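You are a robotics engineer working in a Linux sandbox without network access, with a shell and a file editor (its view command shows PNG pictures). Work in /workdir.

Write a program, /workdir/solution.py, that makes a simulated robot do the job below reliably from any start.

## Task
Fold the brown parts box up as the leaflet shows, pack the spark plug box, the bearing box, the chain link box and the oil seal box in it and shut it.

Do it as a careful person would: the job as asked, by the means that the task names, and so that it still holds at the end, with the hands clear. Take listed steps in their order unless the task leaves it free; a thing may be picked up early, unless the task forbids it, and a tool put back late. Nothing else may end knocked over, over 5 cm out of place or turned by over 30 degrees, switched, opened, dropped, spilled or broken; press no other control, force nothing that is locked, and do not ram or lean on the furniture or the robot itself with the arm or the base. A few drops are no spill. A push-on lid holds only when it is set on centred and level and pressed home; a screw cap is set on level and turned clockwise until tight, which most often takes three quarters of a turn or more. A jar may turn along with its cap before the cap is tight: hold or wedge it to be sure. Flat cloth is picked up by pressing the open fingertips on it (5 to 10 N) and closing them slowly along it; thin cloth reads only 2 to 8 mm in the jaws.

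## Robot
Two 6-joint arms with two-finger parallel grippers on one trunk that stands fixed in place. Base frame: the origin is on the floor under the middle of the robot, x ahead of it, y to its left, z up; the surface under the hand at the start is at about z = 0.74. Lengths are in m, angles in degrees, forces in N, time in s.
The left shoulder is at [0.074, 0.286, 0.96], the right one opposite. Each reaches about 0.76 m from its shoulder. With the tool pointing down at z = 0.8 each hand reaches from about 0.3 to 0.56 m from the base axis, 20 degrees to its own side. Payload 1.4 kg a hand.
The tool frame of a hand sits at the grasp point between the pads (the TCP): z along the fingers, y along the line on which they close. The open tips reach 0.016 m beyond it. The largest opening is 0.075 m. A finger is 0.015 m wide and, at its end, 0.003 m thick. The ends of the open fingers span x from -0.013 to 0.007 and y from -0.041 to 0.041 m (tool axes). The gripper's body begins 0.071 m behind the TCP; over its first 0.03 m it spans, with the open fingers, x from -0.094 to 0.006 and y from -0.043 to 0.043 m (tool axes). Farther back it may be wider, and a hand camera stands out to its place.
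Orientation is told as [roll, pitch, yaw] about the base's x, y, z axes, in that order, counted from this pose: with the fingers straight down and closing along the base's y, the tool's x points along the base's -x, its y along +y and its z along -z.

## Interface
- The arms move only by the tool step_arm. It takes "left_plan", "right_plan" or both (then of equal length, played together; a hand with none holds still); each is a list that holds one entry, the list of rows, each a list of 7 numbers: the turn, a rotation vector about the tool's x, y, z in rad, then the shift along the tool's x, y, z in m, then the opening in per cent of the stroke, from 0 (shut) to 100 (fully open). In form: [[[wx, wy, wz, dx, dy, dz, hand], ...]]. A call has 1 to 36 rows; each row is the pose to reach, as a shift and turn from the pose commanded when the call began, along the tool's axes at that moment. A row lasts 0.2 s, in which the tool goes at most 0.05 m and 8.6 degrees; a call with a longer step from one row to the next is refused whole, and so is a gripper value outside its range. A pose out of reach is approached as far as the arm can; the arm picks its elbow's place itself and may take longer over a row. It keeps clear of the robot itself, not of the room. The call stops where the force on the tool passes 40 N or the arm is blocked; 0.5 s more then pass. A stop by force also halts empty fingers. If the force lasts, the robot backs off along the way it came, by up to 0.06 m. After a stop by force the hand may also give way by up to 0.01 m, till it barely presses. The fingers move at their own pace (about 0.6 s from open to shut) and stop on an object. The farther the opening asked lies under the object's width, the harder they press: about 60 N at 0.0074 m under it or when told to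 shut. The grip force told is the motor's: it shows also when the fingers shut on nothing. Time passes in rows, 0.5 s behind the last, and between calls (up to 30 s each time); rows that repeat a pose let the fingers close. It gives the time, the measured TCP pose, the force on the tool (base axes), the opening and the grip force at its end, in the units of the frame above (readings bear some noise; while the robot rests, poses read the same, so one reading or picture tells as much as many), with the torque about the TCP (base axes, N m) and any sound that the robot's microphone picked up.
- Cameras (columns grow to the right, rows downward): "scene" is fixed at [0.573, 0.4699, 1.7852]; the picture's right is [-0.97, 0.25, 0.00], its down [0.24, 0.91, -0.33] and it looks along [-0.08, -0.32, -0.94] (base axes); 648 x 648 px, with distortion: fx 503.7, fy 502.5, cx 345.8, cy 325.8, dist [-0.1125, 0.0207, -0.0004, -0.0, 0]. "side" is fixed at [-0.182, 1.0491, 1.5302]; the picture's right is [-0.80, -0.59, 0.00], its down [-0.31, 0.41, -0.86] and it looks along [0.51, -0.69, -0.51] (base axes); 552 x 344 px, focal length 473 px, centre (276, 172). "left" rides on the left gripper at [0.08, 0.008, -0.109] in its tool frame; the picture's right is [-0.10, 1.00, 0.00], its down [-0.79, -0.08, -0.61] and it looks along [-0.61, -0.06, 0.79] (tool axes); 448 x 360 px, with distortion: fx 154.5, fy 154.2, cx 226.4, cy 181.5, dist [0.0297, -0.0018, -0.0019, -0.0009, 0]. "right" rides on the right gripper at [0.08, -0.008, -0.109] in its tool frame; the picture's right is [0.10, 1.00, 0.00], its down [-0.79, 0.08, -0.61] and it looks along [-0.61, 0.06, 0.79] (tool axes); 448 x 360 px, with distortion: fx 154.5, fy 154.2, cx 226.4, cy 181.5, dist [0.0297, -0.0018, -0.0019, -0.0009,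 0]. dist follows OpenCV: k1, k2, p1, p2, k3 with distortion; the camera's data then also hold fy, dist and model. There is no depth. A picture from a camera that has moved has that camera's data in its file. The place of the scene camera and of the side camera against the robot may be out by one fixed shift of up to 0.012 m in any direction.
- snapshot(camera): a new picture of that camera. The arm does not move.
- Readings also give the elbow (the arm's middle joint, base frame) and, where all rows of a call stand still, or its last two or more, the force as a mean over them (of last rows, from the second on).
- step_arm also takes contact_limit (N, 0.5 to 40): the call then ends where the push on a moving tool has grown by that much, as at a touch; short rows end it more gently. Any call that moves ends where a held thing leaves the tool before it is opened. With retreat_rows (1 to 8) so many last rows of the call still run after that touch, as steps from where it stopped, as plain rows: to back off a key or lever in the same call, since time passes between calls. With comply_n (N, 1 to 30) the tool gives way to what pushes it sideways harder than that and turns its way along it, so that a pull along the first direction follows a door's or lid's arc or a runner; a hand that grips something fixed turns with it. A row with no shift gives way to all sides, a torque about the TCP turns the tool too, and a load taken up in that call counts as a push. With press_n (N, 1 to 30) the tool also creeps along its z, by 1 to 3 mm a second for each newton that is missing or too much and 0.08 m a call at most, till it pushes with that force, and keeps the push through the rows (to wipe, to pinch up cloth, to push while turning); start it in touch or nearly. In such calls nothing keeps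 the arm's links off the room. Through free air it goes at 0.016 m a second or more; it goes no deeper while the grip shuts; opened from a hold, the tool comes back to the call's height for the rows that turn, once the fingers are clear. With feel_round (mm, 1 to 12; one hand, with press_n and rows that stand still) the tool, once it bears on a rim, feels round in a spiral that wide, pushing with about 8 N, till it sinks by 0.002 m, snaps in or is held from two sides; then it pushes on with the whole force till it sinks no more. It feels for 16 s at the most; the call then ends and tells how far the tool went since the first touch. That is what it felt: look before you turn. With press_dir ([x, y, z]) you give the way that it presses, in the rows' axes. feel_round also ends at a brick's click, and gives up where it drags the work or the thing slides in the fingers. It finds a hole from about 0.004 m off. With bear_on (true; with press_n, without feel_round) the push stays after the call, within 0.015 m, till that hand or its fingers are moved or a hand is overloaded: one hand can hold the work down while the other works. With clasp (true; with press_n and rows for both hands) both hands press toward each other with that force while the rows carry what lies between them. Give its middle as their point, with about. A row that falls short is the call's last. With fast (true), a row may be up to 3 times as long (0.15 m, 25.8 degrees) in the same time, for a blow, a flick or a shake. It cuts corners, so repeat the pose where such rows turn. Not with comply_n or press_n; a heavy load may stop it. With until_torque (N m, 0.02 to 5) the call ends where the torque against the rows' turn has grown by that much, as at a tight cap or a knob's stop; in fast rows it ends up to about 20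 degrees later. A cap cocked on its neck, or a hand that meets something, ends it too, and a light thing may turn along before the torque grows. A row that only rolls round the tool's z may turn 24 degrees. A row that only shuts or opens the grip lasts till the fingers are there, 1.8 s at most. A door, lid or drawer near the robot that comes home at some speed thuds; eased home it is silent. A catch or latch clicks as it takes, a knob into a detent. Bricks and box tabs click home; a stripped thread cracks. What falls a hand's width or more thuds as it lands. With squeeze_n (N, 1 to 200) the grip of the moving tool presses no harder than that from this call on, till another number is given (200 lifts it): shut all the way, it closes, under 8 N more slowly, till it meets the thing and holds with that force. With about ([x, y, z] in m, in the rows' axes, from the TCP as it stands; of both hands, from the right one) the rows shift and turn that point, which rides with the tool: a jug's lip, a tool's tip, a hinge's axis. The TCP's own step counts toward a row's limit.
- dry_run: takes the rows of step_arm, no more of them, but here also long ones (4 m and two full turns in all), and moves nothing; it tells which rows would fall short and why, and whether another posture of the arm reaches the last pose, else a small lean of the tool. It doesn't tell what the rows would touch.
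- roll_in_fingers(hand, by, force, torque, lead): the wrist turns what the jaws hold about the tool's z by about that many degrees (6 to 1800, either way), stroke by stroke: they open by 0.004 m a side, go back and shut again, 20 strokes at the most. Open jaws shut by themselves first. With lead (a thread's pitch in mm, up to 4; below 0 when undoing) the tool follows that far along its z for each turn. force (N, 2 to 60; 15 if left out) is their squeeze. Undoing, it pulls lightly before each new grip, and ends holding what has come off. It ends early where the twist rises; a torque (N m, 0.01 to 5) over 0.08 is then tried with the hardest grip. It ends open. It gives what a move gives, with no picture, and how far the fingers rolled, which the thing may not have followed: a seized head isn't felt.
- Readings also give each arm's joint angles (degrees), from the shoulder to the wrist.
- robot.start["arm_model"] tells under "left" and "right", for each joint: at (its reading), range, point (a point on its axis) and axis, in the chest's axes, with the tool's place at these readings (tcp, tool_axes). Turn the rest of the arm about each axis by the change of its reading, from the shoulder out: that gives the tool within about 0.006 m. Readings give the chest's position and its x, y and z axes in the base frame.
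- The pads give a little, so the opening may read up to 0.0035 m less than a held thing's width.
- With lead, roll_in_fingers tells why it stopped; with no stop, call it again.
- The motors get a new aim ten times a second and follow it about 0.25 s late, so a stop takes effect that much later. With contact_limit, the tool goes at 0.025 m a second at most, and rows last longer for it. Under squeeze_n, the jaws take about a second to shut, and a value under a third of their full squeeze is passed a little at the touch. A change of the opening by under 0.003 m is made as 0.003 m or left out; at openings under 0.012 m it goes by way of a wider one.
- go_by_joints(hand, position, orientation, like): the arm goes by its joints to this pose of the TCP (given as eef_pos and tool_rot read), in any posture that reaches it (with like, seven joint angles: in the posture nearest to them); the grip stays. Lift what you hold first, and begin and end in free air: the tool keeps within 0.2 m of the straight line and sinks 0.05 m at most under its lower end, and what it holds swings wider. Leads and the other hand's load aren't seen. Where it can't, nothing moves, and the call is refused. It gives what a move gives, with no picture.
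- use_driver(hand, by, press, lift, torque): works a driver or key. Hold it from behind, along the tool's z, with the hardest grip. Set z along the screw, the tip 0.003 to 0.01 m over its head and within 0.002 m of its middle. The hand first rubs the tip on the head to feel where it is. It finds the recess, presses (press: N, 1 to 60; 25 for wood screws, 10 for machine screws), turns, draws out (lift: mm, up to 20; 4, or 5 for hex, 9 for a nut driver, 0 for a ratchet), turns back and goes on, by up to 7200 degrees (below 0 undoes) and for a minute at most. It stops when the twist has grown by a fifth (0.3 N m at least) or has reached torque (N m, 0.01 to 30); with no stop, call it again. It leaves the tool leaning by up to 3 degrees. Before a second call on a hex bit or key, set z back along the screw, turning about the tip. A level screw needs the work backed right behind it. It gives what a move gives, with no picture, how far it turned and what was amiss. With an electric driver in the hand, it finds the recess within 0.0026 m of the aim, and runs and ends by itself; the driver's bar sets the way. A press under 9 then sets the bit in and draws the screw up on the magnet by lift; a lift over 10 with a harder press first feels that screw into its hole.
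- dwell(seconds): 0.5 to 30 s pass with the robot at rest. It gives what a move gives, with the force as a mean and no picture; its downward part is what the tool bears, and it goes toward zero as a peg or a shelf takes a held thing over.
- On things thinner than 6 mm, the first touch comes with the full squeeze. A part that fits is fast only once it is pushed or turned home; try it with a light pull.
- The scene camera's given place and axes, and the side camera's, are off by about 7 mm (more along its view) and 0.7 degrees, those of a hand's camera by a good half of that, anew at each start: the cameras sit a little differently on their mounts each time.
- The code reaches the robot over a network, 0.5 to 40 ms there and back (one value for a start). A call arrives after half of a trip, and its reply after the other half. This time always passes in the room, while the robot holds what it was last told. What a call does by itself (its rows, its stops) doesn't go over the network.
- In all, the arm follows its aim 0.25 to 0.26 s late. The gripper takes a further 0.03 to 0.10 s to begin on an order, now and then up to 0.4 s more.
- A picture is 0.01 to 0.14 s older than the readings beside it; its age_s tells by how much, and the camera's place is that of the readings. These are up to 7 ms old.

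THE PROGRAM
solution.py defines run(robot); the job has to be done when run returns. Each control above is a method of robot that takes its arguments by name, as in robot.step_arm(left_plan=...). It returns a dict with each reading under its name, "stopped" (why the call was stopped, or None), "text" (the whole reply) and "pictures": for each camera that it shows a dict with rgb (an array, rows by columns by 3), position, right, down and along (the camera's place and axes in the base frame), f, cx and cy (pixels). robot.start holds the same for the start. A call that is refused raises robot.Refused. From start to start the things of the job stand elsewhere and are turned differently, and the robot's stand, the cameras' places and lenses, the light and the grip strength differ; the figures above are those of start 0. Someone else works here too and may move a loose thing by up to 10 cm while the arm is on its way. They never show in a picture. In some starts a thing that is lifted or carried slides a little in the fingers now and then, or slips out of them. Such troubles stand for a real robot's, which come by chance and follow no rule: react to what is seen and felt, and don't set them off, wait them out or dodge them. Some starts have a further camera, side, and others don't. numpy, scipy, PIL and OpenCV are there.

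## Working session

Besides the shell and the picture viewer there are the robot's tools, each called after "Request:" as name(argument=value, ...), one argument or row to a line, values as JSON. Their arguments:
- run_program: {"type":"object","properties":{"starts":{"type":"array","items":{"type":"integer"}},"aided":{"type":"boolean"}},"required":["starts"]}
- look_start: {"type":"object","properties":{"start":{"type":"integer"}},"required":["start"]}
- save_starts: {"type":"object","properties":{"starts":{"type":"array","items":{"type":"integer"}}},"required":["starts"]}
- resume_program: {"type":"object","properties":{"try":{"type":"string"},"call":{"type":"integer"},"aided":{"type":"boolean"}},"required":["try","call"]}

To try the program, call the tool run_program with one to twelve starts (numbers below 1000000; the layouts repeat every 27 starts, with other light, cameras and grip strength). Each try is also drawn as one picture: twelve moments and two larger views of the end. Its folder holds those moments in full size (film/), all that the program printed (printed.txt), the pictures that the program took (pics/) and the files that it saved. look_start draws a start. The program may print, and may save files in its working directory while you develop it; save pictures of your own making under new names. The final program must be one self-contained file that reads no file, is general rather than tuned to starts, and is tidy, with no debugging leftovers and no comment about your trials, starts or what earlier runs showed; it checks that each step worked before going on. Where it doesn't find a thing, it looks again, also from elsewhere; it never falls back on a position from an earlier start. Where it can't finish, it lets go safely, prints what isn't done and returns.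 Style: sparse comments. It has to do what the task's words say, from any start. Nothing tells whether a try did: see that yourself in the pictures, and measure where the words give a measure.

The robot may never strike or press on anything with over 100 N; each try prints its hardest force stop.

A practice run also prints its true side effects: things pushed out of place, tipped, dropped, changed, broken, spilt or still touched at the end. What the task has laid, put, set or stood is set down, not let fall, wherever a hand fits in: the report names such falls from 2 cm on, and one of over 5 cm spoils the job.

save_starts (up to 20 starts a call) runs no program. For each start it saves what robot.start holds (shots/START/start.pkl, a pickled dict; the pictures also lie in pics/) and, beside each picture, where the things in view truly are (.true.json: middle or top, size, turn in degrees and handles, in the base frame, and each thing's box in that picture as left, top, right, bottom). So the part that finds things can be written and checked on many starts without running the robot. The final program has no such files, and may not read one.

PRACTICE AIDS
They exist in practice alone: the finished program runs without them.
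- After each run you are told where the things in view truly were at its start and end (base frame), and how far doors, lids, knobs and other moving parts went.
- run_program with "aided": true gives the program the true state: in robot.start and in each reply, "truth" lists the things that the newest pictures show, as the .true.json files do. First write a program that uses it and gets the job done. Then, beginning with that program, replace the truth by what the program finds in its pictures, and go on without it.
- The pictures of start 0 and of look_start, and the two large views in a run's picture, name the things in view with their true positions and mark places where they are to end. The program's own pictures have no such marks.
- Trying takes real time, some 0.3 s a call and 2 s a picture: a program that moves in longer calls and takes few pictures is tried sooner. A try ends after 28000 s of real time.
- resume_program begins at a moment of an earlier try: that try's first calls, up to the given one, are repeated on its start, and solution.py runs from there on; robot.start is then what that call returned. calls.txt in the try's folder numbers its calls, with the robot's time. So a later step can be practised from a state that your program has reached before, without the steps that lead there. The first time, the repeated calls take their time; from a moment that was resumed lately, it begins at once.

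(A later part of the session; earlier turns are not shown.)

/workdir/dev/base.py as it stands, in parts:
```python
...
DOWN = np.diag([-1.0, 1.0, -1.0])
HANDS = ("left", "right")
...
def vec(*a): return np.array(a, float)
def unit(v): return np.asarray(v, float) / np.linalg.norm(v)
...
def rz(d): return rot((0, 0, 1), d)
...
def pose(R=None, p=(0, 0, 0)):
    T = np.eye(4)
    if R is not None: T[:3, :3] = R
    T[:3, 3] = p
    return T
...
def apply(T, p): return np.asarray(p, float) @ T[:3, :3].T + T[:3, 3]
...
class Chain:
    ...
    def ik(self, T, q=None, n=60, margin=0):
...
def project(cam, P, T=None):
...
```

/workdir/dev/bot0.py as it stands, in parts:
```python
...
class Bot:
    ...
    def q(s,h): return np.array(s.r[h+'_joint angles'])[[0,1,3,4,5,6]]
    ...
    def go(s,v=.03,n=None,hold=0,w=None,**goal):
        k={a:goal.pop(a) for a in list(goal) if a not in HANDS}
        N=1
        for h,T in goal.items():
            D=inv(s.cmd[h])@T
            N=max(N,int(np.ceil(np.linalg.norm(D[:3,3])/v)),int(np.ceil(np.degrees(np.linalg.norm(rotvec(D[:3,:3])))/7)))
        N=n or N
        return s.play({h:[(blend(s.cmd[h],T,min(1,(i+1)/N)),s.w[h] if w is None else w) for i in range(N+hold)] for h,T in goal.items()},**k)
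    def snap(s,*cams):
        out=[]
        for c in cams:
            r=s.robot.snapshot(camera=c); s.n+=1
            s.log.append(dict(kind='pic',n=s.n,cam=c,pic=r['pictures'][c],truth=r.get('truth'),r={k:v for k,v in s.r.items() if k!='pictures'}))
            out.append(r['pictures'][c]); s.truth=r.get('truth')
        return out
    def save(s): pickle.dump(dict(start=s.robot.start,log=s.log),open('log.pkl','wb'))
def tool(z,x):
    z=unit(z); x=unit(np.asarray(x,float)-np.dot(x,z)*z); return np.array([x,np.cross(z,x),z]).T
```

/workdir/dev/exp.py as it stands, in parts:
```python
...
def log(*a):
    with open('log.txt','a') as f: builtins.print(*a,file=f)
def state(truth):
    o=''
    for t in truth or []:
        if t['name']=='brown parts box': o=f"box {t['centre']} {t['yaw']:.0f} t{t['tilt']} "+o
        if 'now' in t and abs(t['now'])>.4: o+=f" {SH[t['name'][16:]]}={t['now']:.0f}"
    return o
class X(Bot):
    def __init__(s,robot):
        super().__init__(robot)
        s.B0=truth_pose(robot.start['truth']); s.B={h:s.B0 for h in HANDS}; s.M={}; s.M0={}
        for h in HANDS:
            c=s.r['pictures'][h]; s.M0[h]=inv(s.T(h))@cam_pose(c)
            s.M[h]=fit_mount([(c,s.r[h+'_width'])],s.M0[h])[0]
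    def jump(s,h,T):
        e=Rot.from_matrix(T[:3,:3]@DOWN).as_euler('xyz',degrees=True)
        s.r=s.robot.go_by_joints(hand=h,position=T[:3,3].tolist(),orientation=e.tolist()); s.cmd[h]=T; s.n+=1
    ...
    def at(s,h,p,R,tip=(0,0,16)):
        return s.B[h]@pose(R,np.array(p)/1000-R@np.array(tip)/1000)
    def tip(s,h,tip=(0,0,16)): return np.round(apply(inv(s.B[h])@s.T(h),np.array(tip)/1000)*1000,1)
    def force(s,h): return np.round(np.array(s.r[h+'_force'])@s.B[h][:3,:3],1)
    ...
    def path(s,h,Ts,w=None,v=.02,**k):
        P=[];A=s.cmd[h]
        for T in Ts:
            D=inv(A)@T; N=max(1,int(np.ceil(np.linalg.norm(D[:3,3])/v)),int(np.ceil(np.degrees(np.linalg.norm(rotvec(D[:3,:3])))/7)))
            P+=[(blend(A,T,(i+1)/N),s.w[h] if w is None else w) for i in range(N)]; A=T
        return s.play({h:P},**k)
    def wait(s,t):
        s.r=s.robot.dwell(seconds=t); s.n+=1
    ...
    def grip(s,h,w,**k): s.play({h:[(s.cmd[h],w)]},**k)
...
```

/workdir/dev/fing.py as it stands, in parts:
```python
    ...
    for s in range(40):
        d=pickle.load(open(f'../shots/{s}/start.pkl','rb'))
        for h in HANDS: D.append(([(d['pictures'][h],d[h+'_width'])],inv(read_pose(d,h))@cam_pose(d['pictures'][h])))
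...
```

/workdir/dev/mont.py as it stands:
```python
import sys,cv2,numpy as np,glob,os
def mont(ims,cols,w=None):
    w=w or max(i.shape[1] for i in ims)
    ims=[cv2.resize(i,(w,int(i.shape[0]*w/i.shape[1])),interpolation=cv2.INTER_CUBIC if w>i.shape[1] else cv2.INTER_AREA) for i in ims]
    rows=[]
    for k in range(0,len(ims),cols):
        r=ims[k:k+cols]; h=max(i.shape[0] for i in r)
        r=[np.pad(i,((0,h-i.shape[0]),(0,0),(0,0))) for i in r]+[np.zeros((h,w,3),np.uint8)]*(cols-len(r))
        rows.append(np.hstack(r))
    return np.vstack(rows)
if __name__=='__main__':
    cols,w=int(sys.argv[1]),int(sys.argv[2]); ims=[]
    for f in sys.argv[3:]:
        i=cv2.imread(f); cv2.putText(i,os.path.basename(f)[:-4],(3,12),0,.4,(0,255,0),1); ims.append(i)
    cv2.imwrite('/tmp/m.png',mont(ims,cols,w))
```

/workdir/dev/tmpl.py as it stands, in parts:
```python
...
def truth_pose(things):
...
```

```bash
cd /workdir; sed -n 60,83p runs/011_start0/calls.txt | cut -c1-100; cat > solution.py <<'E'
import sys
sys.path.insert(0,'/workdir/dev')
from exp import *
def run(robot):
    L=pickle.load(open('/workdir/runs/011_start0/log.pkl','rb'))
    print(list(robot.start.keys()))
    b=Bot(robot,L['start']); B=truth_pose(L['start']['truth'])
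    T=b.T('left'); T[:3,3]+=B[:3,:3]@vec(-.02,0,.02); b.go(left=T,v=.01)
    T=T.copy(); T[:3,3]+=B[:3,:3]@vec(-.06,0,.02); b.go(left=T,v=.01)
    for i in range(4):
        b.snap('scene'); print(b.r['clock'],state(b.truth)); b.r=robot.dwell(seconds=3)
    b.snap('side','left')
E
```

```text
60 34.4 s step_arm
61 34.5 s snapshot
62 34.5 s snapshot
63 36.2 s step_arm
64 36.3 s snapshot
65 39.8 s step_arm
66 39.8 s snapshot
67 39.9 s snapshot
68 41.6 s step_arm
69 41.6 s snapshot
70 45.2 s step_arm
71 45.2 s snapshot
72 45.2 s snapshot
73 47.0 s step_arm
74 47.0 s snapshot
75 50.5 s step_arm
76 50.5 s snapshot
77 50.6 s snapshot
78 52.3 s step_arm
79 52.4 s snapshot
80 62.9 s dwell
81 62.9 s snapshot
82 62.9 s snapshot
83 63.0 s snapshot
```

Request:
resume_program(
  try="011_start0",
  call=78,
  aided=true,
)

```text
start 0: the program ran to its end; ended at 70 s after 12 calls; force stops 0; side effects: pk box is still touched; picture: runs/012_start0/film.png
truly, at the start (base frame, m): brown parts box middle [0.434, 0.036, 0.741], turned -108.0 degrees; spark plug box middle [0.468, -0.346, 0.76], turned 53.0 degrees; brown parts box inside top [0.436, 0.035, 0.743], turned -108.0 degrees; bearing box middle [0.519, -0.279, 0.758], turned 53.0 degrees; chain link box middle [0.375, -0.276, 0.758], turned 53.0 degrees; oil seal box middle [0.427, -0.209, 0.757], turned 53.0 degrees; brown parts box inner wall middle [0.287, 0.083, 0.741], turned to -0.0 degrees (shut 90.0, open 0.0); brown parts box wall top middle [0.314, 0.074, 0.741], turned to -0.0 degrees (shut 90.0, open 0.0); brown parts box front wall middle [0.341, 0.066, 0.741], turned to -0.0 degrees (shut 90.0, open 0.0); brown parts box right front ear middle [0.304, -0.051, 0.741], turned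 to -0.0 degrees (shut 90.0, open 0.0); brown parts box right side middle [0.397, -0.08, 0.741], turned to 0.0 degrees (shut 90.0, open 0.0); brown parts box left front ear middle [0.378, 0.182, 0.741], turned to -0.0 degrees (shut 90.0, open 0.0); order board middle [0.449, -0.276, 0.744], turned 53.0 degrees; brown parts box left side middle [0.471, 0.152, 0.741], turned to 0.0 degrees (shut 90.0, open 0.0); brown parts box back wall middle [0.527, 0.006, 0.741], turned to -0.0 degrees (shut 90.0, open 0.0); brown parts box right back ear middle [0.489, -0.11, 0.741], turned to 0.0 degrees (shut 90.0, open 0.0)
truly, at the end (base frame, m): brown parts box middle [0.434, 0.035, 0.741], turned -108.0 degrees; spark plug box middle [0.468, -0.346, 0.76], turned 53.0 degrees; brown parts box inside top [0.436, 0.035, 0.743], turned -108.0 degrees; bearing box middle [0.519, -0.279, 0.758], turned 53.0 degrees; chain link box middle [0.375, -0.276, 0.758], turned 53.0 degrees; oil seal box middle [0.427, -0.209, 0.757], turned 53.0 degrees; brown parts box right side middle [0.396, -0.081, 0.742], turned to 0.0 degrees (shut 90.0, open 0.0); brown parts box right front ear middle [0.304, -0.051, 0.742], turned to -0.0 degrees (shut 90.0, open 0.0); brown parts box front wall middle [0.341, 0.065, 0.741], turned to 0.0 degrees (shut 90.0, open 0.0); brown parts box left side middle [0.466, 0.135, 0.766], turned to 72.3 degrees (shut 90.0, open 0.0); brown parts box left front ear middle [0.374, 0.165, 0.766], turned to -0.9 degrees (shut 90.0, open 0.0); brown parts box wall top middle [0.314, 0.074, 0.742], turned to -0.0 degrees (shut 90.0, open 0.0); brown parts box right back ear middle [0.488, -0.11, 0.742], turned to 0.0 degrees (shut 90.0, open 0.0); brown parts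 box back wall middle [0.527, 0.006, 0.741], turned to 0.0 degrees (shut 90.0, open 0.0); brown parts box inner wall middle [0.287, 0.083, 0.742], turned to -0.0 degrees (shut 90.0, open 0.0); brown parts box left back ear middle [0.558, 0.105, 0.766], turned to -0.9 degrees (shut 90.0, open 0.0)
truly, parts that move: brown parts box inner wall turns from 90 (shut) to 0 (open) degrees: -0 at the start, -0 to -0 on the way, -0 at the end; brown parts box wall top turns from 90 (shut) to 0 (open) degrees: -0 at the start, -0 to -0 on the way, -0 at the end; brown parts box front wall turns from 90 (shut) to 0 (open) degrees: -0 at the start, -0 to -0 on the way, 0 at the end; brown parts box right front ear turns from 90 (shut) to 0 (open) degrees: -0 at the start, -0 to -0 on the way, -0 at the end; brown parts box right side turns from 90 (shut) to 0 (open) degrees: 0 at the start, 0 to 0 on the way, 0 at the end; brown parts box left front ear turns from 90 (shut) to 0 (open) degrees: -0 at the start, -4.8 to -0 on the way, -0.9 at the end; brown parts box left side turns from 90 (shut) to 0 (open) degrees: 0 at the start, 0 to 137.6 on the way, 72.3 at the end; brown parts box back wall turns from 90 (shut) to 0 (open) degrees: -0 at the start, -0 to -0 on the way, 0 at the end
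['stopped', 'text', 'clock', 'left_eef_pos', 'left_tool_rot', 'left_force', 'left_wrist_torque', 'left_width', 'left_finger_force', 'left_joint angles', 'left_elbow', 'right_eef_pos', 'right_tool_rot', 'right_force', 'right_wrist_torque', 'right_width', 'right_finger_force', 'right_joint angles', 'right_elbow', "left joints allow a turn about the tool's z of", 'chest position', 'chest axes', 'truth', 'pictures', 'arm_model']
55.4 box [0.434, 0.035, 0.741] -108 t0  ls=72 lfe=-1 lbe=-1
59.0 box [0.434, 0.035, 0.741] -108 t0  ls=72 lfe=-1 lbe=-1
62.5 box [0.434, 0.035, 0.741] -108 t0  ls=72 lfe=-1 lbe=-1
66.1 box [0.434, 0.035, 0.741] -108 t0  ls=72 lfe=-1 lbe=-1
```

```bash
cd /workdir; cat > solution.py <<'E'
import sys
sys.path.insert(0,'/workdir/dev')
from exp import *
def lean(a): return tool((np.sin(np.radians(a)),0.0,-np.cos(np.radians(a))),(0,-1,0))
def ang(b,n):
    b.snap('scene'); return [t['now'] for t in b.truth if t['name'].endswith(n)]
def run(robot):
    L=pickle.load(open('/workdir/runs/011_start0/log.pkl','rb'))
    b=X.__new__(X); Bot.__init__(b,robot); h='left'
    Rl=lean(35); tl=(0,-15*np.sign(Rl[0,1]),16)
    e=[e for e in L['log'] if e['kind']=='move' and e['n']==55][0]
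    b.cmd={k:v.copy() for k,v in e['cmd'].items()}; b.w={'left':40,'right':0}
    c,s=np.cos(np.radians(70)),np.sin(np.radians(70))
    B=b.cmd[h]@inv(pose(Rl,np.array((-96.5-38*c,-35,5+38*s))/1000-Rl@np.array(tl)/1000)); b.B={k:B for k in HANDS}
    def P(a,r=38,o=0):
        c,s=np.cos(np.radians(a)),np.sin(np.radians(a))
        return b.at(h,(-96.5-r*c,-35,5+r*s),Rl,tl)
    def off(a):
        b.path(h,[P(x) for x in np.arange(a,14,-15)]+[b.at(h,(-160,-35,14),Rl,tl)]); log('rest',ang(b,'left side'),b.force(h))
    log(ang(b,'left side')); off(70)
    for a,t in ((70,0),(70,20),(90,0),(105,0),(105,0),(105,20),(130,0),(150,0),(150,20),(170,0),(185,0)):
        b.path(h,[b.at(h,(-140,-35,12),Rl,tl)]+[P(x) for x in np.arange(15,a+1,5)]); 
        log('push',a,t,ang(b,'left side'),b.force(h),b.tip(h,tl),state(b.truth))
        if t: b.wait(t); log('held',ang(b,'left side'),b.force(h))
        if a>=150: b.snap('left','side')
        off(a)
    b.wait(25);log('rest',ang(b,'left side'),b.force(h))
E
```

```text
(no output)
```

Request:
resume_program(
  try="011_start0",
  call=55,
  aided=true,
)

```text
start 0: the program ran to its end; ended at 206 s after 64 calls; force stops 0; side effects: pk box is still touched; pk box left side is still touched; picture: runs/013_start0/film.png
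truly, at the start (base frame, m): brown parts box middle [0.434, 0.036, 0.741], turned -108.0 degrees; spark plug box middle [0.468, -0.346, 0.76], turned 53.0 degrees; brown parts box inside top [0.436, 0.035, 0.743], turned -108.0 degrees; bearing box middle [0.519, -0.279, 0.758], turned 53.0 degrees; chain link box middle [0.375, -0.276, 0.758], turned 53.0 degrees; oil seal box middle [0.427, -0.209, 0.757], turned 53.0 degrees; brown parts box inner wall middle [0.287, 0.083, 0.741], turned to -0.0 degrees (shut 90.0, open 0.0); brown parts box wall top middle [0.314, 0.074, 0.741], turned to -0.0 degrees (shut 90.0, open 0.0); brown parts box front wall middle [0.341, 0.066, 0.741], turned to -0.0 degrees (shut 90.0, open 0.0); brown parts box right front ear middle [0.304, -0.051, 0.741], turned to -0.0 degrees (shut 90.0, open 0.0); brown parts box right side middle [0.397, -0.08, 0.741], turned to 0.0 degrees (shut 90.0, open 0.0); brown parts box left front ear middle [0.378, 0.182, 0.741], turned to -0.0 degrees (shut 90.0, open 0.0); order board middle [0.449, -0.276, 0.744], turned 53.0 degrees; brown parts box left side middle [0.471, 0.152, 0.741], turned to 0.0 degrees (shut 90.0, open 0.0); brown parts box back wall middle [0.527, 0.006, 0.741], turned to -0.0 degrees (shut 90.0, open 0.0); brown parts box right back ear middle [0.489, -0.11, 0.741], turned to 0.0 degrees (shut 90.0, open 0.0)
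truly, at the end (base frame, m): brown parts box middle [0.438, 0.043, 0.743], turned -108.0 degrees; spark plug box middle [0.468, -0.346, 0.76], turned 53.0 degrees; brown parts box inside top [0.44, 0.043, 0.745], turned -108.0 degrees; bearing box middle [0.519, -0.279, 0.758], turned 53.0 degrees; chain link box middle [0.375, -0.276, 0.758], turned 53.0 degrees; oil seal box middle [0.427, -0.209, 0.757], turned 53.0 degrees; brown parts box left side middle [0.471, 0.143, 0.769], turned to 70.5 degrees (shut 90.0, open 0.0); brown parts box left front ear middle [0.385, 0.184, 0.765], turned to -25.4 degrees (shut 90.0, open 0.0); brown parts box right side middle [0.4, -0.073, 0.741], turned to 1.1 degrees (shut 90.0, open 0.0); brown parts box right front ear middle [0.307, -0.042, 0.742], turned to 0.0 degrees (shut 90.0, open 0.0); brown parts box front wall middle [0.346, 0.074, 0.743], turned to 0.2 degrees (shut 90.0, open 0.0); brown parts box wall top middle [0.318, 0.083, 0.744], turned to -0.0 degrees (shut 90.0, open 0.0); brown parts box left back ear middle [0.564, 0.124, 0.765], turned to -25.9 degrees (shut 90.0, open 0.0); brown parts box right back ear middle [0.492, -0.103, 0.742], turned to 0.0 degrees (shut 90.0, open 0.0); brown parts box back wall middle [0.531, 0.013, 0.743], turned to 0.2 degrees (shut 90.0, open 0.0); brown parts box inner wall middle [0.292, 0.092, 0.744], turned to -0.0 degrees (shut 90.0, open 0.0)
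truly, parts that move: brown parts box inner wall turns from 90 (shut) to 0 (open) degrees: -0 at the start, -0 to -0 on the way, -0 at the end; brown parts box wall top turns from 90 (shut) to 0 (open) degrees: -0 at the start, -0 to -0 on the way, -0 at the end; brown parts box front wall turns from 90 (shut) to 0 (open) degrees: -0 at the start, -0 to 0.2 on the way, 0.2 at the end; brown parts box right front ear turns from 90 (shut) to 0 (open) degrees: -0 at the start, -0 to -0 on the way, 0 at the end; brown parts box right side turns from 90 (shut) to 0 (open) degrees: 0 at the start, 0 to 1.1 on the way, 1.1 at the end; brown parts box left front ear turns from 90 (shut) to 0 (open) degrees: -0 at the start, -77.5 to -0 on the way, -25.4 at the end; brown parts box left side turns from 90 (shut) to 0 (open) degrees: 0 at the start, 0 to 161 on the way, 70.5 at the end; brown parts box back wall turns from 90 (shut) to 0 (open) degrees: -0 at the start, -0 to 0.2 on the way, 0.2 at the end
```

```bash
cd /workdir; cat $(ls -dt runs/*|head -1)/log.txt
```

```text
[41.9]
rest [18.7] [ 3.4 -7.7  2.2]
push 70 0 [55.8] [-6.8  2.9 -3. ] [-119.   -37.5   35.1] box [0.434, 0.035, 0.741] -108 t0  ls=56
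rest [25.5] [ 3.2 -7.4  2.4]
push 70 20 [56.2] [-6.7  8.5 -4.5] [-118.2  -36.1   34.3] box [0.434, 0.035, 0.741] -108 t0  ls=56
held [56.5] [-5.7  7.9 -4.3]
rest [31.3] [ 2.9 -6.8  0.8]
push 90 0 [71.0] [-7.6  7.  -0.9] [-109.   -35.1   36.9] box [0.434, 0.035, 0.741] -108 t0  ls=71
rest [34.8] [ 2.7 -7.6  1.9]
push 105 0 [89.6] [-7.3  7.9  1. ] [-98.3 -34.7  37.1] box [0.434, 0.035, 0.741] -108 t0  ls=90
rest [37.6] [ 3.5 -7.8  1.3]
push 105 0 [97.5] [-6.4  7.  -0.4] [-94.2 -35.1  39.3] box [0.434, 0.035, 0.741] -108 t0  ls=98
rest [38.2] [ 3.7 -8.5  3.8]
push 105 20 [99.8] [-6.   7.3 -1. ] [-92.8 -35.   38.6] box [0.434, 0.035, 0.741] -108 t0  ls=100
held [100.4] [-5.8  7.2 -0.3]
rest [41.4] [ 3.2 -8.2  2.1]
push 130 0 [122.8] [-5.2  1.9  2.5] [-79.6 -33.8  34. ] box [0.434, 0.035, 0.741] -108 t0  ls=123
rest [41.2] [ 5.1 -7.3  2.3]
push 150 0 [138.1] [-8.   1.4  8.3] [-72.2 -36.3  27. ] box [0.434, 0.035, 0.741] -108 t0  ls=138 lfe=-6 lbe=-6
rest [41.0] [ 3.8 -7.9  2.4]
push 150 20 [139.0] [-7.  -1.4  7.8] [-71.3 -36.   27.3] box [0.434, 0.036, 0.741] -108 t0  ls=139 lfe=-8 lbe=-8
held [140.1] [-6.6 -5.4  8.1]
rest [43.5] [ 4.6 -6.9  2.6]
push 170 0 [147.0] [-10.2  -1.4  20.9] [-66.8 -37.3  22.2] box [0.434, 0.035, 0.741] -108 t0  ls=147 lfe=-26 lbe=-26
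rest [47.4] [ 5.5 -7.   3.1]
push 185 0 [160.9] [-10.2  -2.2  23.5] [-63.2 -38.   15.2] box [0.434, 0.036, 0.741] -108 t0  lfe=-77 ls=161 rs=0 lbe=-77
rest [70.9] [ 7.5 -4.7  6. ]
rest [70.5] [ 6.5 -4.7  6.6]
```

```bash
cd /workdir/dev; cat > lay.py <<'E'
import pickle,json,sys
from base import *
from mont import mont
S=.3
xs=np.arange(1000,100,-1/S); ys=np.arange(800,-560,-1/S)
Y,X_=np.meshgrid(ys,xs); G=np.stack([X_,Y,np.full_like(Y,742)],-1)/1000
ims=[]
for s in range(int(sys.argv[1]),int(sys.argv[2])):
    d=pickle.load(open(f'../shots/{s}/start.pkl','rb')); c=d['pictures']['scene']
    uv=project(c,G).astype('f4'); i=cv2.remap(c['rgb'],uv[...,0],uv[...,1],cv2.INTER_CUBIC)[...,::-1].copy()
    for x in range(200,1000,100): cv2.line(i,(0,int((1000-x)*S)),(6,int((1000-x)*S)),(0,255,0)); cv2.putText(i,str(x//100),(8,int((1000-x)*S)+4),0,.3,(0,255,0))
    cv2.line(i,(int(800*S),0),(int(800*S),8),(0,255,0)); cv2.drawMarker(i,(int(800*S),int(580*S)),(0,255,0),0,8)
    cv2.putText(i,str(s),(30,14),0,.5,(0,255,0)); ims.append(i)
cv2.imwrite('/tmp/m.png',mont(ims,4))
E
python lay.py 0 16; cp /tmp/m.png /tmp/m1.png; python lay.py 16 27
```

```text
(no output)
```

View /tmp/m1.png

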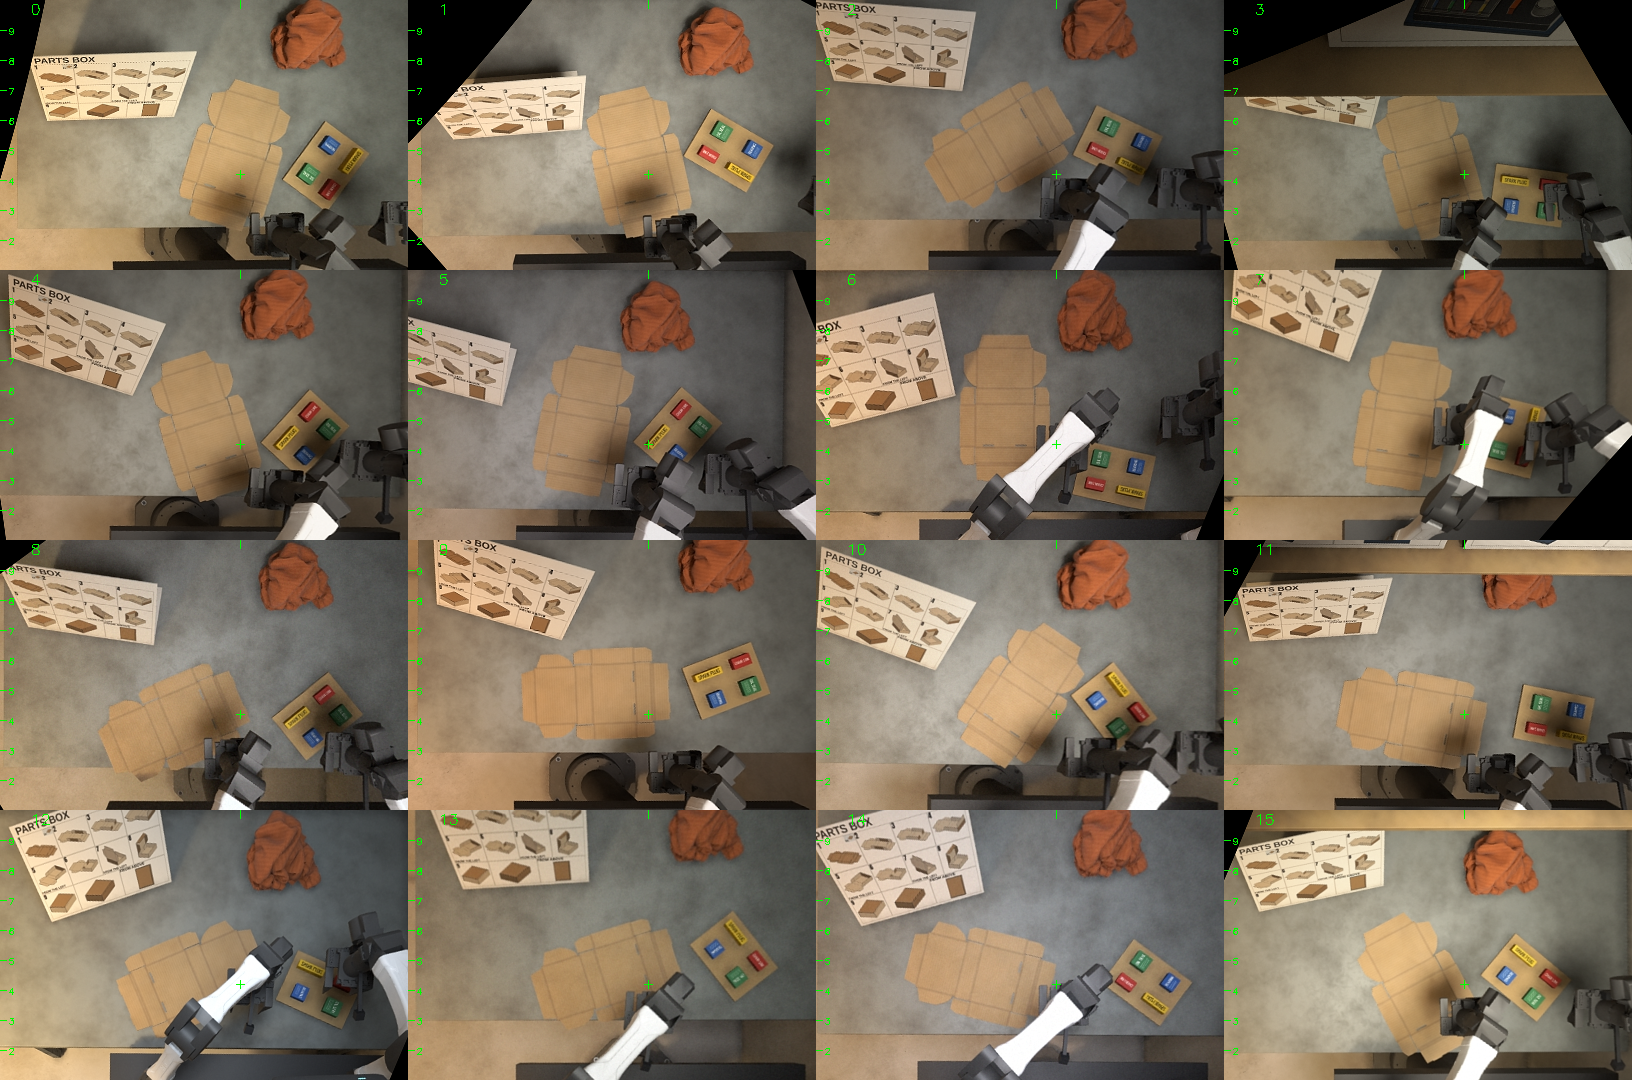

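View /tmp/m.png

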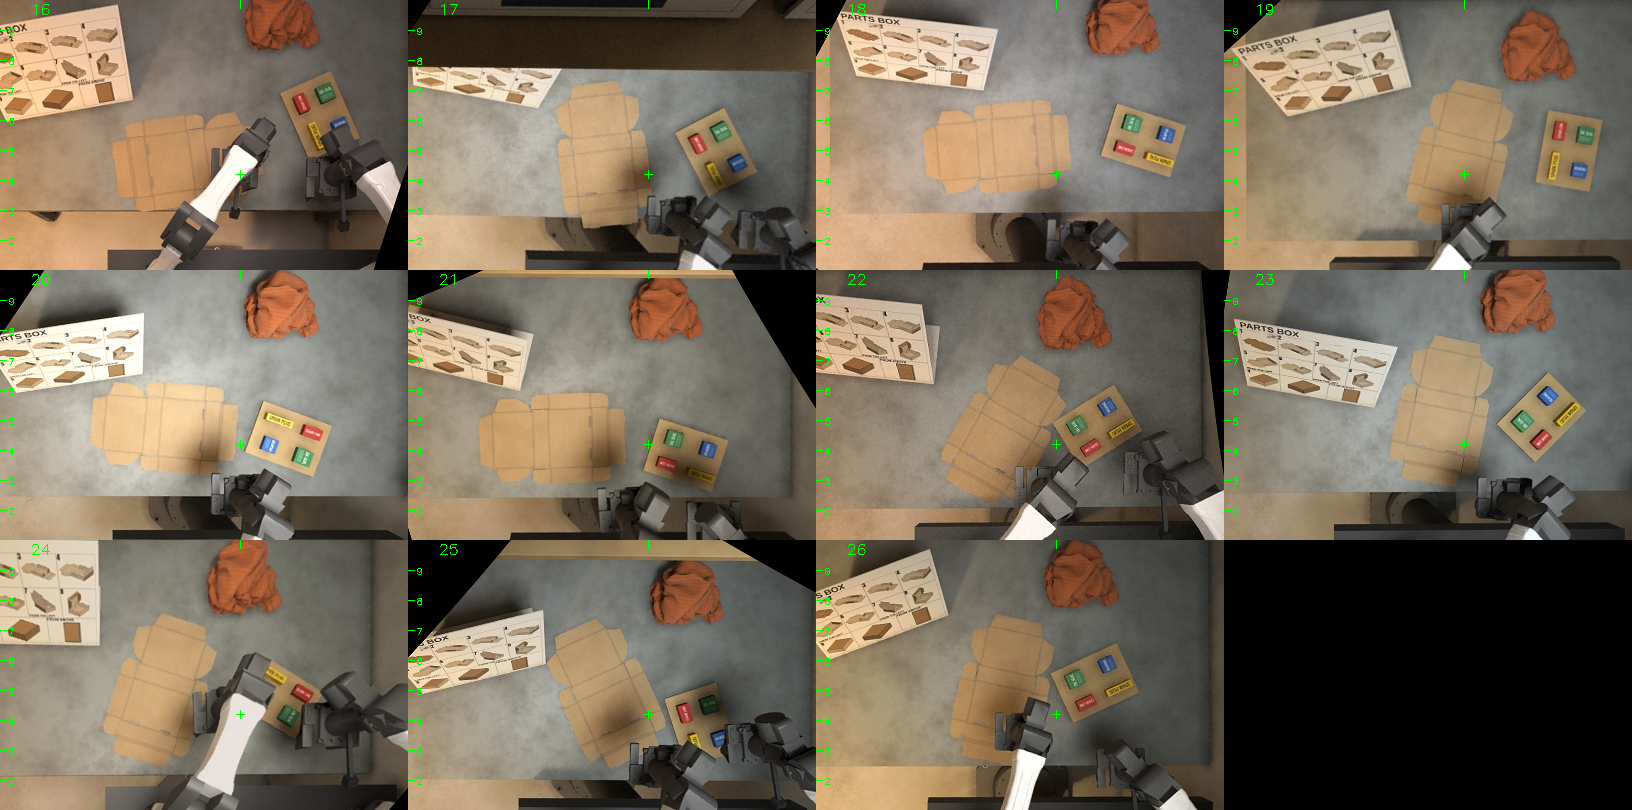

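```bash
cd /workdir; cat > solution.py <<'E'
import sys
sys.path.insert(0,'/workdir/dev')
from exp import *
def run(robot):
    b=X(robot); rng=np.random.default_rng(1)
    park={'left':pose(DOWN,(.27,.40,.98)),'right':pose(DOWN,(.27,-.40,.98))}
    for h in HANDS: b.jump(h,park[h])
    b.snap('scene','side')
    for h in HANDS:
        n=0; ch=b.chain[h]
        while n<26:
            z=unit((rng.uniform(-.7,.9),rng.uniform(-.9,.9),-1)); a=rng.uniform(-110,110)
            R=tool(z,rz(a)@vec(-1,0,0)); p=apply(b.B0,(rng.uniform(-.15,.15),rng.uniform(-.12,.15),rng.uniform(.07,.13)))
            T=pose(R,p); q,e=ch.ik(T,None,margin=5)
            if e>1e-3 or q[2]>165: continue
            uv=project(robot.start['pictures'][h],apply(b.B0,FP),T@b.M[h]); 
            if ((uv>0)&(uv<(448,300))).all(1).sum()<170: continue
            try: b.jump(h,T)
            except robot.Refused as e: log('refused',e); continue
            b.wait(.5); b.snap(h); n+=1
            if n%9==0: b.grip(h,(0,50,100)[n//9%3]); b.wait(.5); b.snap(h)
        b.jump(h,park[h])
    b.save()
E
python - <<'E'
import pickle,sys
sys.path.insert(0,'/workdir/dev')
from base import *
d=pickle.load(open('/workdir/shots/0/start.pkl','rb'))
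print(d['arm_model']['left']); print(d['arm_model']['right'])
E
```

```text
{'at': [46.23, 21.23, 0.0, 85.41, 72.85, 90.35, 45.77], 'range': [[-148.0, 173.0], [-88.0, 118.0], [0.0, 0.0], [2.0, 175.0], [-88.0, 88.0], [2.0, 178.0], [-118.0, 118.0]], 'point': [[0.06, 0.3, -0.0409], [0.0738, 0.2855, 0.0], [0.0738, 0.2855, 0.0], [0.14, 0.2165, 0.2461], [0.3142, 0.0346, 0.2334], [0.342, 0.0056, 0.1598], [0.3151, 0.034, 0.1241]], 'axis': [[0.0, 0.0, -1.0], [0.7221, 0.6918, 0.0], [0.0, 0.0, 0.0], [0.7221, 0.6918, 0.0], [0.7221, 0.6918, 0.0], [0.6917, -0.7221, 0.0088], [-0.0105, 0.0021, 0.9999]], 'slides': [False, False, False, False, False, False, False], 'tcp': [0.2724, 0.0341, -0.0074], 'tool_axes': [[-0.9999, 0.0081, -0.0105], [0.0081, 1.0, -0.0021], [0.0105, -0.0021, -0.9999]]}
{'at': [9.59, 4.51, 0.0, 96.65, 78.57, 89.65, 9.07], 'range': [[-148.0, 173.0], [-88.0, 118.0], [0.0, 0.0], [2.0, 175.0], [-88.0, 88.0], [2.0, 178.0], [-118.0, 118.0]], 'point': [[0.06, -0.3, -0.0409], [0.0797, -0.2966, 0.0], [0.0797, -0.2966, 0.0], [0.1002, -0.2932, 0.2632], [0.3486, -0.2512, 0.2747], [0.3879, -0.2446, 0.2008], [0.3491, -0.2509, 0.1654]], 'axis': [[0.0, 0.0, 1.0], [-0.1666, 0.986, 0.0], [0.0, 0.0, 0.0], [-0.1666, 0.986, 0.0], [-0.1666, 0.986, 0.0], [-0.986, -0.1666, -0.0048], [0.0038, 0.0068, -1.0]], 'slides': [False, False, False, False, False, False, False], 'tcp': [0.3056, -0.2504, 0.0342], 'tool_axes': [[-1.0, -0.0091, -0.0038], [-0.0091, 0.9999, 0.0067], [0.0038, 0.0068, -1.0]]}
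```

Request:
run_program(
  starts=[0,19,23],
  aided=true,
)

```text
start 0: the program ran to its end; ended at 132 s after 174 calls; force stops 0; side effects: none; picture: runs/014_start0/film.png
truly, at the start (base frame, m): brown parts box middle [0.434, 0.036, 0.741], turned -108.0 degrees; spark plug box middle [0.468, -0.346, 0.76], turned 53.0 degrees; brown parts box inside top [0.436, 0.035, 0.743], turned -108.0 degrees; bearing box middle [0.519, -0.279, 0.758], turned 53.0 degrees; chain link box middle [0.375, -0.276, 0.758], turned 53.0 degrees; oil seal box middle [0.427, -0.209, 0.757], turned 53.0 degrees; brown parts box inner wall middle [0.287, 0.083, 0.741], turned to -0.0 degrees (shut 90.0, open 0.0); brown parts box wall top middle [0.314, 0.074, 0.741], turned to -0.0 degrees (shut 90.0, open 0.0); brown parts box front wall middle [0.341, 0.066, 0.741], turned to -0.0 degrees (shut 90.0, open 0.0); brown parts box right front ear middle [0.304, -0.051, 0.741], turned to -0.0 degrees (shut 90.0, open 0.0); brown parts box right side middle [0.397, -0.08, 0.741], turned to 0.0 degrees (shut 90.0, open 0.0); brown parts box left front ear middle [0.378, 0.182, 0.741], turned to -0.0 degrees (shut 90.0, open 0.0); order board middle [0.449, -0.276, 0.744], turned 53.0 degrees; brown parts box left side middle [0.471, 0.152, 0.741], turned to 0.0 degrees (shut 90.0, open 0.0); brown parts box back wall middle [0.527, 0.006, 0.741], turned to -0.0 degrees (shut 90.0, open 0.0); brown parts box right back ear middle [0.489, -0.11, 0.741], turned to 0.0 degrees (shut 90.0, open 0.0)
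truly, at the end (base frame, m): brown parts box middle [0.434, 0.036, 0.741], turned -108.0 degrees; spark plug box middle [0.468, -0.346, 0.76], turned 53.0 degrees; brown parts box inside top [0.436, 0.035, 0.743], turned -108.0 degrees; bearing box middle [0.519, -0.279, 0.758], turned 53.0 degrees; chain link box middle [0.375, -0.276, 0.758], turned 53.0 degrees; oil seal box middle [0.427, -0.209, 0.757], turned 53.0 degrees; order board middle [0.449, -0.276, 0.744], turned 53.0 degrees; brown parts box left front ear middle [0.378, 0.182, 0.741], turned to -0.0 degrees (shut 90.0, open 0.0); brown parts box inner wall middle [0.287, 0.083, 0.741], turned to -0.0 degrees (shut 90.0, open 0.0); brown parts box left side middle [0.471, 0.152, 0.741], turned to 0.0 degrees (shut 90.0, open 0.0); brown parts box wall top middle [0.314, 0.074, 0.741], turned to -0.0 degrees (shut 90.0, open 0.0); brown parts box front wall middle [0.341, 0.066, 0.741], turned to -0.0 degrees (shut 90.0, open 0.0); brown parts box right side middle [0.397, -0.08, 0.741], turned to 0.0 degrees (shut 90.0, open 0.0); brown parts box right front ear middle [0.304, -0.051, 0.741], turned to -0.0 degrees (shut 90.0, open 0.0); brown parts box right back ear middle [0.489, -0.11, 0.741], turned to 0.0 degrees (shut 90.0, open 0.0)
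truly, parts that move: brown parts box inner wall turns from 90 (shut) to 0 (open) degrees: -0 at the start, -0 to -0 on the way, -0 at the end; brown parts box wall top turns from 90 (shut) to 0 (open) degrees: -0 at the start, -0 to -0 on the way, -0 at the end; brown parts box front wall turns from 90 (shut) to 0 (open) degrees: -0 at the start, -0 to -0 on the way, -0 at the end; brown parts box right front ear turns from 90 (shut) to 0 (open) degrees: -0 at the start, -0 to -0 on the way, -0 at the end; brown parts box right side turns from 90 (shut) to 0 (open) degrees: 0 at the start, 0 to 0 on the way, 0 at the end; brown parts box left front ear turns from 90 (shut) to 0 (open) degrees: -0 at the start, -0 to -0 on the way, -0 at the end; brown parts box left side turns from 90 (shut) to 0 (open) degrees: 0 at the start, 0 to 0 on the way, 0 at the end; brown parts box back wall turns from 90 (shut) to 0 (open) degrees: -0 at the start, -0 to -0 on the way, -0 at the end

start 19: the program ran to its end; ended at 134 s after 174 calls; force stops 0; side effects: none; picture: runs/014_start19/film.png
truly, at the start (base frame, m): brown parts box middle [0.424, 0.046, 0.741], turned -104.0 degrees; spark plug box middle [0.445, -0.265, 0.76], turned -101.0 degrees; brown parts box inside top [0.426, 0.045, 0.743], turned -104.0 degrees; bearing box middle [0.43, -0.349, 0.758], turned -101.0 degrees; chain link box middle [0.559, -0.286, 0.758], turned -101.0 degrees; oil seal box middle [0.544, -0.37, 0.757], turned -101.0 degrees; brown parts box inner wall middle [0.274, 0.083, 0.741], turned to -0.0 degrees (shut 90.0, open 0.0); brown parts box wall top middle [0.302, 0.076, 0.741], turned to -0.0 degrees (shut 90.0, open 0.0); brown parts box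 front wall middle [0.33, 0.069, 0.741], turned to -0.0 degrees (shut 90.0, open 0.0); brown parts box right front ear middle [0.3, -0.049, 0.741], turned to -0.0 degrees (shut 90.0, open 0.0); brown parts box right side middle [0.395, -0.073, 0.741], turned to 0.0 degrees (shut 90.0, open 0.0); brown parts box left front ear middle [0.359, 0.188, 0.741], turned to -0.0 degrees (shut 90.0, open 0.0); brown parts box left side middle [0.454, 0.164, 0.741], turned to 0.0 degrees (shut 90.0, open 0.0); brown parts box back wall middle [0.519, 0.022, 0.741], turned to -0.0 degrees (shut 90.0, open 0.0); brown parts box right back ear middle [0.489, -0.096, 0.741], turned to 0.0 degrees (shut 90.0, open 0.0); brown parts box left back ear middle [0.548, 0.141, 0.741], turned to 0.0 degrees (shut 90.0, open 0.0)
truly, at the end (base frame, m): brown parts box middle [0.424, 0.046, 0.741], turned -104.0 degrees; spark plug box middle [0.445, -0.265, 0.76], turned -101.0 degrees; brown parts box inside top [0.426, 0.045, 0.743], turned -104.0 degrees; bearing box middle [0.43, -0.349, 0.758], turned -101.0 degrees; chain link box middle [0.559, -0.286, 0.758], turned -101.0 degrees; oil seal box middle [0.544, -0.37, 0.757], turned -101.0 degrees; brown parts box left front ear middle [0.359, 0.188, 0.741], turned to -0.0 degrees (shut 90.0, open 0.0); order board middle [0.494, -0.32, 0.744], turned -101.0 degrees; brown parts box left side middle [0.454, 0.164, 0.741], turned to 0.0 degrees (shut 90.0, open 0.0); brown parts box inner wall middle [0.274, 0.083, 0.741], turned to -0.0 degrees (shut 90.0, open 0.0); brown parts box wall top middle [0.302, 0.076, 0.741], turned to -0.0 degrees (shut 90.0, open 0.0); brown parts box front wall middle [0.33, 0.069, 0.741], turned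 to -0.0 degrees (shut 90.0, open 0.0); brown parts box right side middle [0.395, -0.073, 0.741], turned to 0.0 degrees (shut 90.0, open 0.0); brown parts box right front ear middle [0.3, -0.049, 0.741], turned to -0.0 degrees (shut 90.0, open 0.0)
truly, parts that move: brown parts box inner wall turns from 90 (shut) to 0 (open) degrees: -0 at the start, -0 to -0 on the way, -0 at the end; brown parts box wall top turns from 90 (shut) to 0 (open) degrees: -0 at the start, -0 to -0 on the way, -0 at the end; brown parts box front wall turns from 90 (shut) to 0 (open) degrees: -0 at the start, -0 to -0 on the way, -0 at the end; brown parts box right front ear turns from 90 (shut) to 0 (open) degrees: -0 at the start, -0 to -0 on the way, -0 at the end; brown parts box right side turns from 90 (shut) to 0 (open) degrees: 0 at the start, 0 to 0 on the way, 0 at the end; brown parts box left front ear turns from 90 (shut) to 0 (open) degrees: -0 at the start, -0 to -0 on the way, -0 at the end; brown parts box left side turns from 90 (shut) to 0 (open) degrees: 0 at the start, 0 to 0 on the way, 0 at the end; brown parts box back wall turns from 90 (shut) to 0 (open) degrees: -0 at the start, -0 to -0 on the way, -0 at the end

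start 23: the program ran to its end; ended at 134 s after 174 calls; force stops 0; side effects: none; picture: runs/014_start23/film.png
truly, at the start (base frame, m): brown parts box middle [0.458, 0.084, 0.741], turned -102.0 degrees; spark plug box middle [0.504, -0.324, 0.76], turned 45.0 degrees; brown parts box inside top [0.46, 0.084, 0.743], turned -102.0 degrees; bearing box middle [0.564, -0.264, 0.758], turned 45.0 degrees; chain link box middle [0.422, -0.242, 0.758], turned 45.0 degrees; oil seal box middle [0.482, -0.182, 0.757], turned 45.0 degrees; brown parts box right front ear middle [0.338, -0.015, 0.741], turned to -0.0 degrees (shut 90.0, open 0.0); brown parts box inner wall middle [0.307, 0.116, 0.741], turned to -0.0 degrees (shut 90.0, open 0.0); brown parts box wall top middle [0.335, 0.11, 0.741], turned to -0.0 degrees (shut 90.0, open 0.0); brown parts box front wall middle [0.363, 0.104, 0.741], turned to -0.0 degrees (shut 90.0, open 0.0); brown parts box right side middle [0.434, -0.035, 0.741], turned to 0.0 degrees (shut 90.0, open 0.0); brown parts box left front ear middle [0.388, 0.224, 0.741], turned to -0.0 degrees (shut 90.0, open 0.0); brown parts box right back ear middle [0.528, -0.055, 0.741], turned to 0.0 degrees (shut 90.0, open 0.0); brown parts box left side middle [0.483, 0.204, 0.741], turned to 0.0 degrees (shut 90.0, open 0.0); brown parts box back wall middle [0.554, 0.064, 0.741], turned to -0.0 degrees (shut 90.0, open 0.0); order board middle [0.495, -0.251, 0.744], turned 45.0 degrees
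truly, at the end (base frame, m): brown parts box middle [0.458, 0.084, 0.741], turned -102.0 degrees; spark plug box middle [0.504, -0.324, 0.76], turned 45.0 degrees; brown parts box inside top [0.46, 0.084, 0.743], turned -102.0 degrees; bearing box middle [0.564, -0.264, 0.758], turned 45.0 degrees; chain link box middle [0.422, -0.242, 0.758], turned 45.0 degrees; oil seal box middle [0.482, -0.182, 0.757], turned 45.0 degrees; brown parts box left front ear middle [0.388, 0.224, 0.741], turned to -0.0 degrees (shut 90.0, open 0.0); order board middle [0.495, -0.251, 0.744], turned 45.0 degrees; brown parts box inner wall middle [0.307, 0.116, 0.741], turned to -0.0 degrees (shut 90.0, open 0.0); brown parts box left side middle [0.483, 0.204, 0.741], turned to 0.0 degrees (shut 90.0, open 0.0); brown parts box wall top middle [0.335, 0.11, 0.741], turned to -0.0 degrees (shut 90.0, open 0.0); brown parts box front wall middle [0.363, 0.104, 0.741], turned to -0.0 degrees (shut 90.0, open 0.0); parts box leaflet middle [0.661, 0.488, 0.873], turned -100.0 degrees; brown parts box left back ear middle [0.578, 0.184, 0.741], turned to 0.0 degrees (shut 90.0, open 0.0)
truly, parts that move: brown parts box right front ear turns from 90 (shut) to 0 (open) degrees: -0 at the start, -0 to -0 on the way, -0 at the end; brown parts box inner wall turns from 90 (shut) to 0 (open) degrees: -0 at the start, -0 to -0 on the way, -0 at the end; brown parts box wall top turns from 90 (shut) to 0 (open) degrees: -0 at the start, -0 to -0 on the way, -0 at the end; brown parts box front wall turns from 90 (shut) to 0 (open) degrees: -0 at the start, -0 to -0 on the way, -0 at the end; brown parts box right side turns from 90 (shut) to 0 (open) degrees: 0 at the start, 0 to 0 on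 the way, 0 at the end; brown parts box left front ear turns from 90 (shut) to 0 (open) degrees: -0 at the start, -0 to -0 on the way, -0 at the end; brown parts box right back ear turns from 90 (shut) to 0 (open) degrees: 0 at the start, 0 to 0 on the way, 0 at the end; brown parts box left side turns from 90 (shut) to 0 (open) degrees: 0 at the start, 0 to 0 on the way, 0 at the end
```

```bash
cd /workdir; ls -lt --time-style=full-iso runs | head -5; ls -l --time-style=full-iso runs/014*/solution.py runs/014*/log.pkl
```

```text
total 64
drwxr-xr-x 4 agent agent 4096 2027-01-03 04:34:14.425963528 +0000 014_start23
drwxr-xr-x 4 agent agent 4096 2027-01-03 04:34:13.477963493 +0000 014_start0
drwxr-xr-x 4 agent agent 4096 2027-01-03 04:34:13.461963493 +0000 014_start19
drwxr-xr-x 4 agent agent 4096 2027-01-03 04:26:55.521947486 +0000 013_start0
-rw-r--r-- 1 agent agent 32234068 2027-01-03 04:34:05.973963219 +0000 runs/014_start0/log.pkl
-rw-r--r-- 1 agent agent     1033 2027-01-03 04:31:28.084588228 +0000 runs/014_start0/solution.py
-rw-r--r-- 1 agent agent 32235636 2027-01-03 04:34:06.053963222 +0000 runs/014_start19/log.pkl
-rw-r--r-- 1 agent agent     1033 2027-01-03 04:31:28.273173597 +0000 runs/014_start19/solution.py
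-rw-r--r-- 1 agent agent 32233444 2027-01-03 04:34:07.693963282 +0000 runs/014_start23/log.pkl
-rw-r--r-- 1 agent agent     1033 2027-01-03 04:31:27.141670514 +0000 runs/014_start23/solution.py
```

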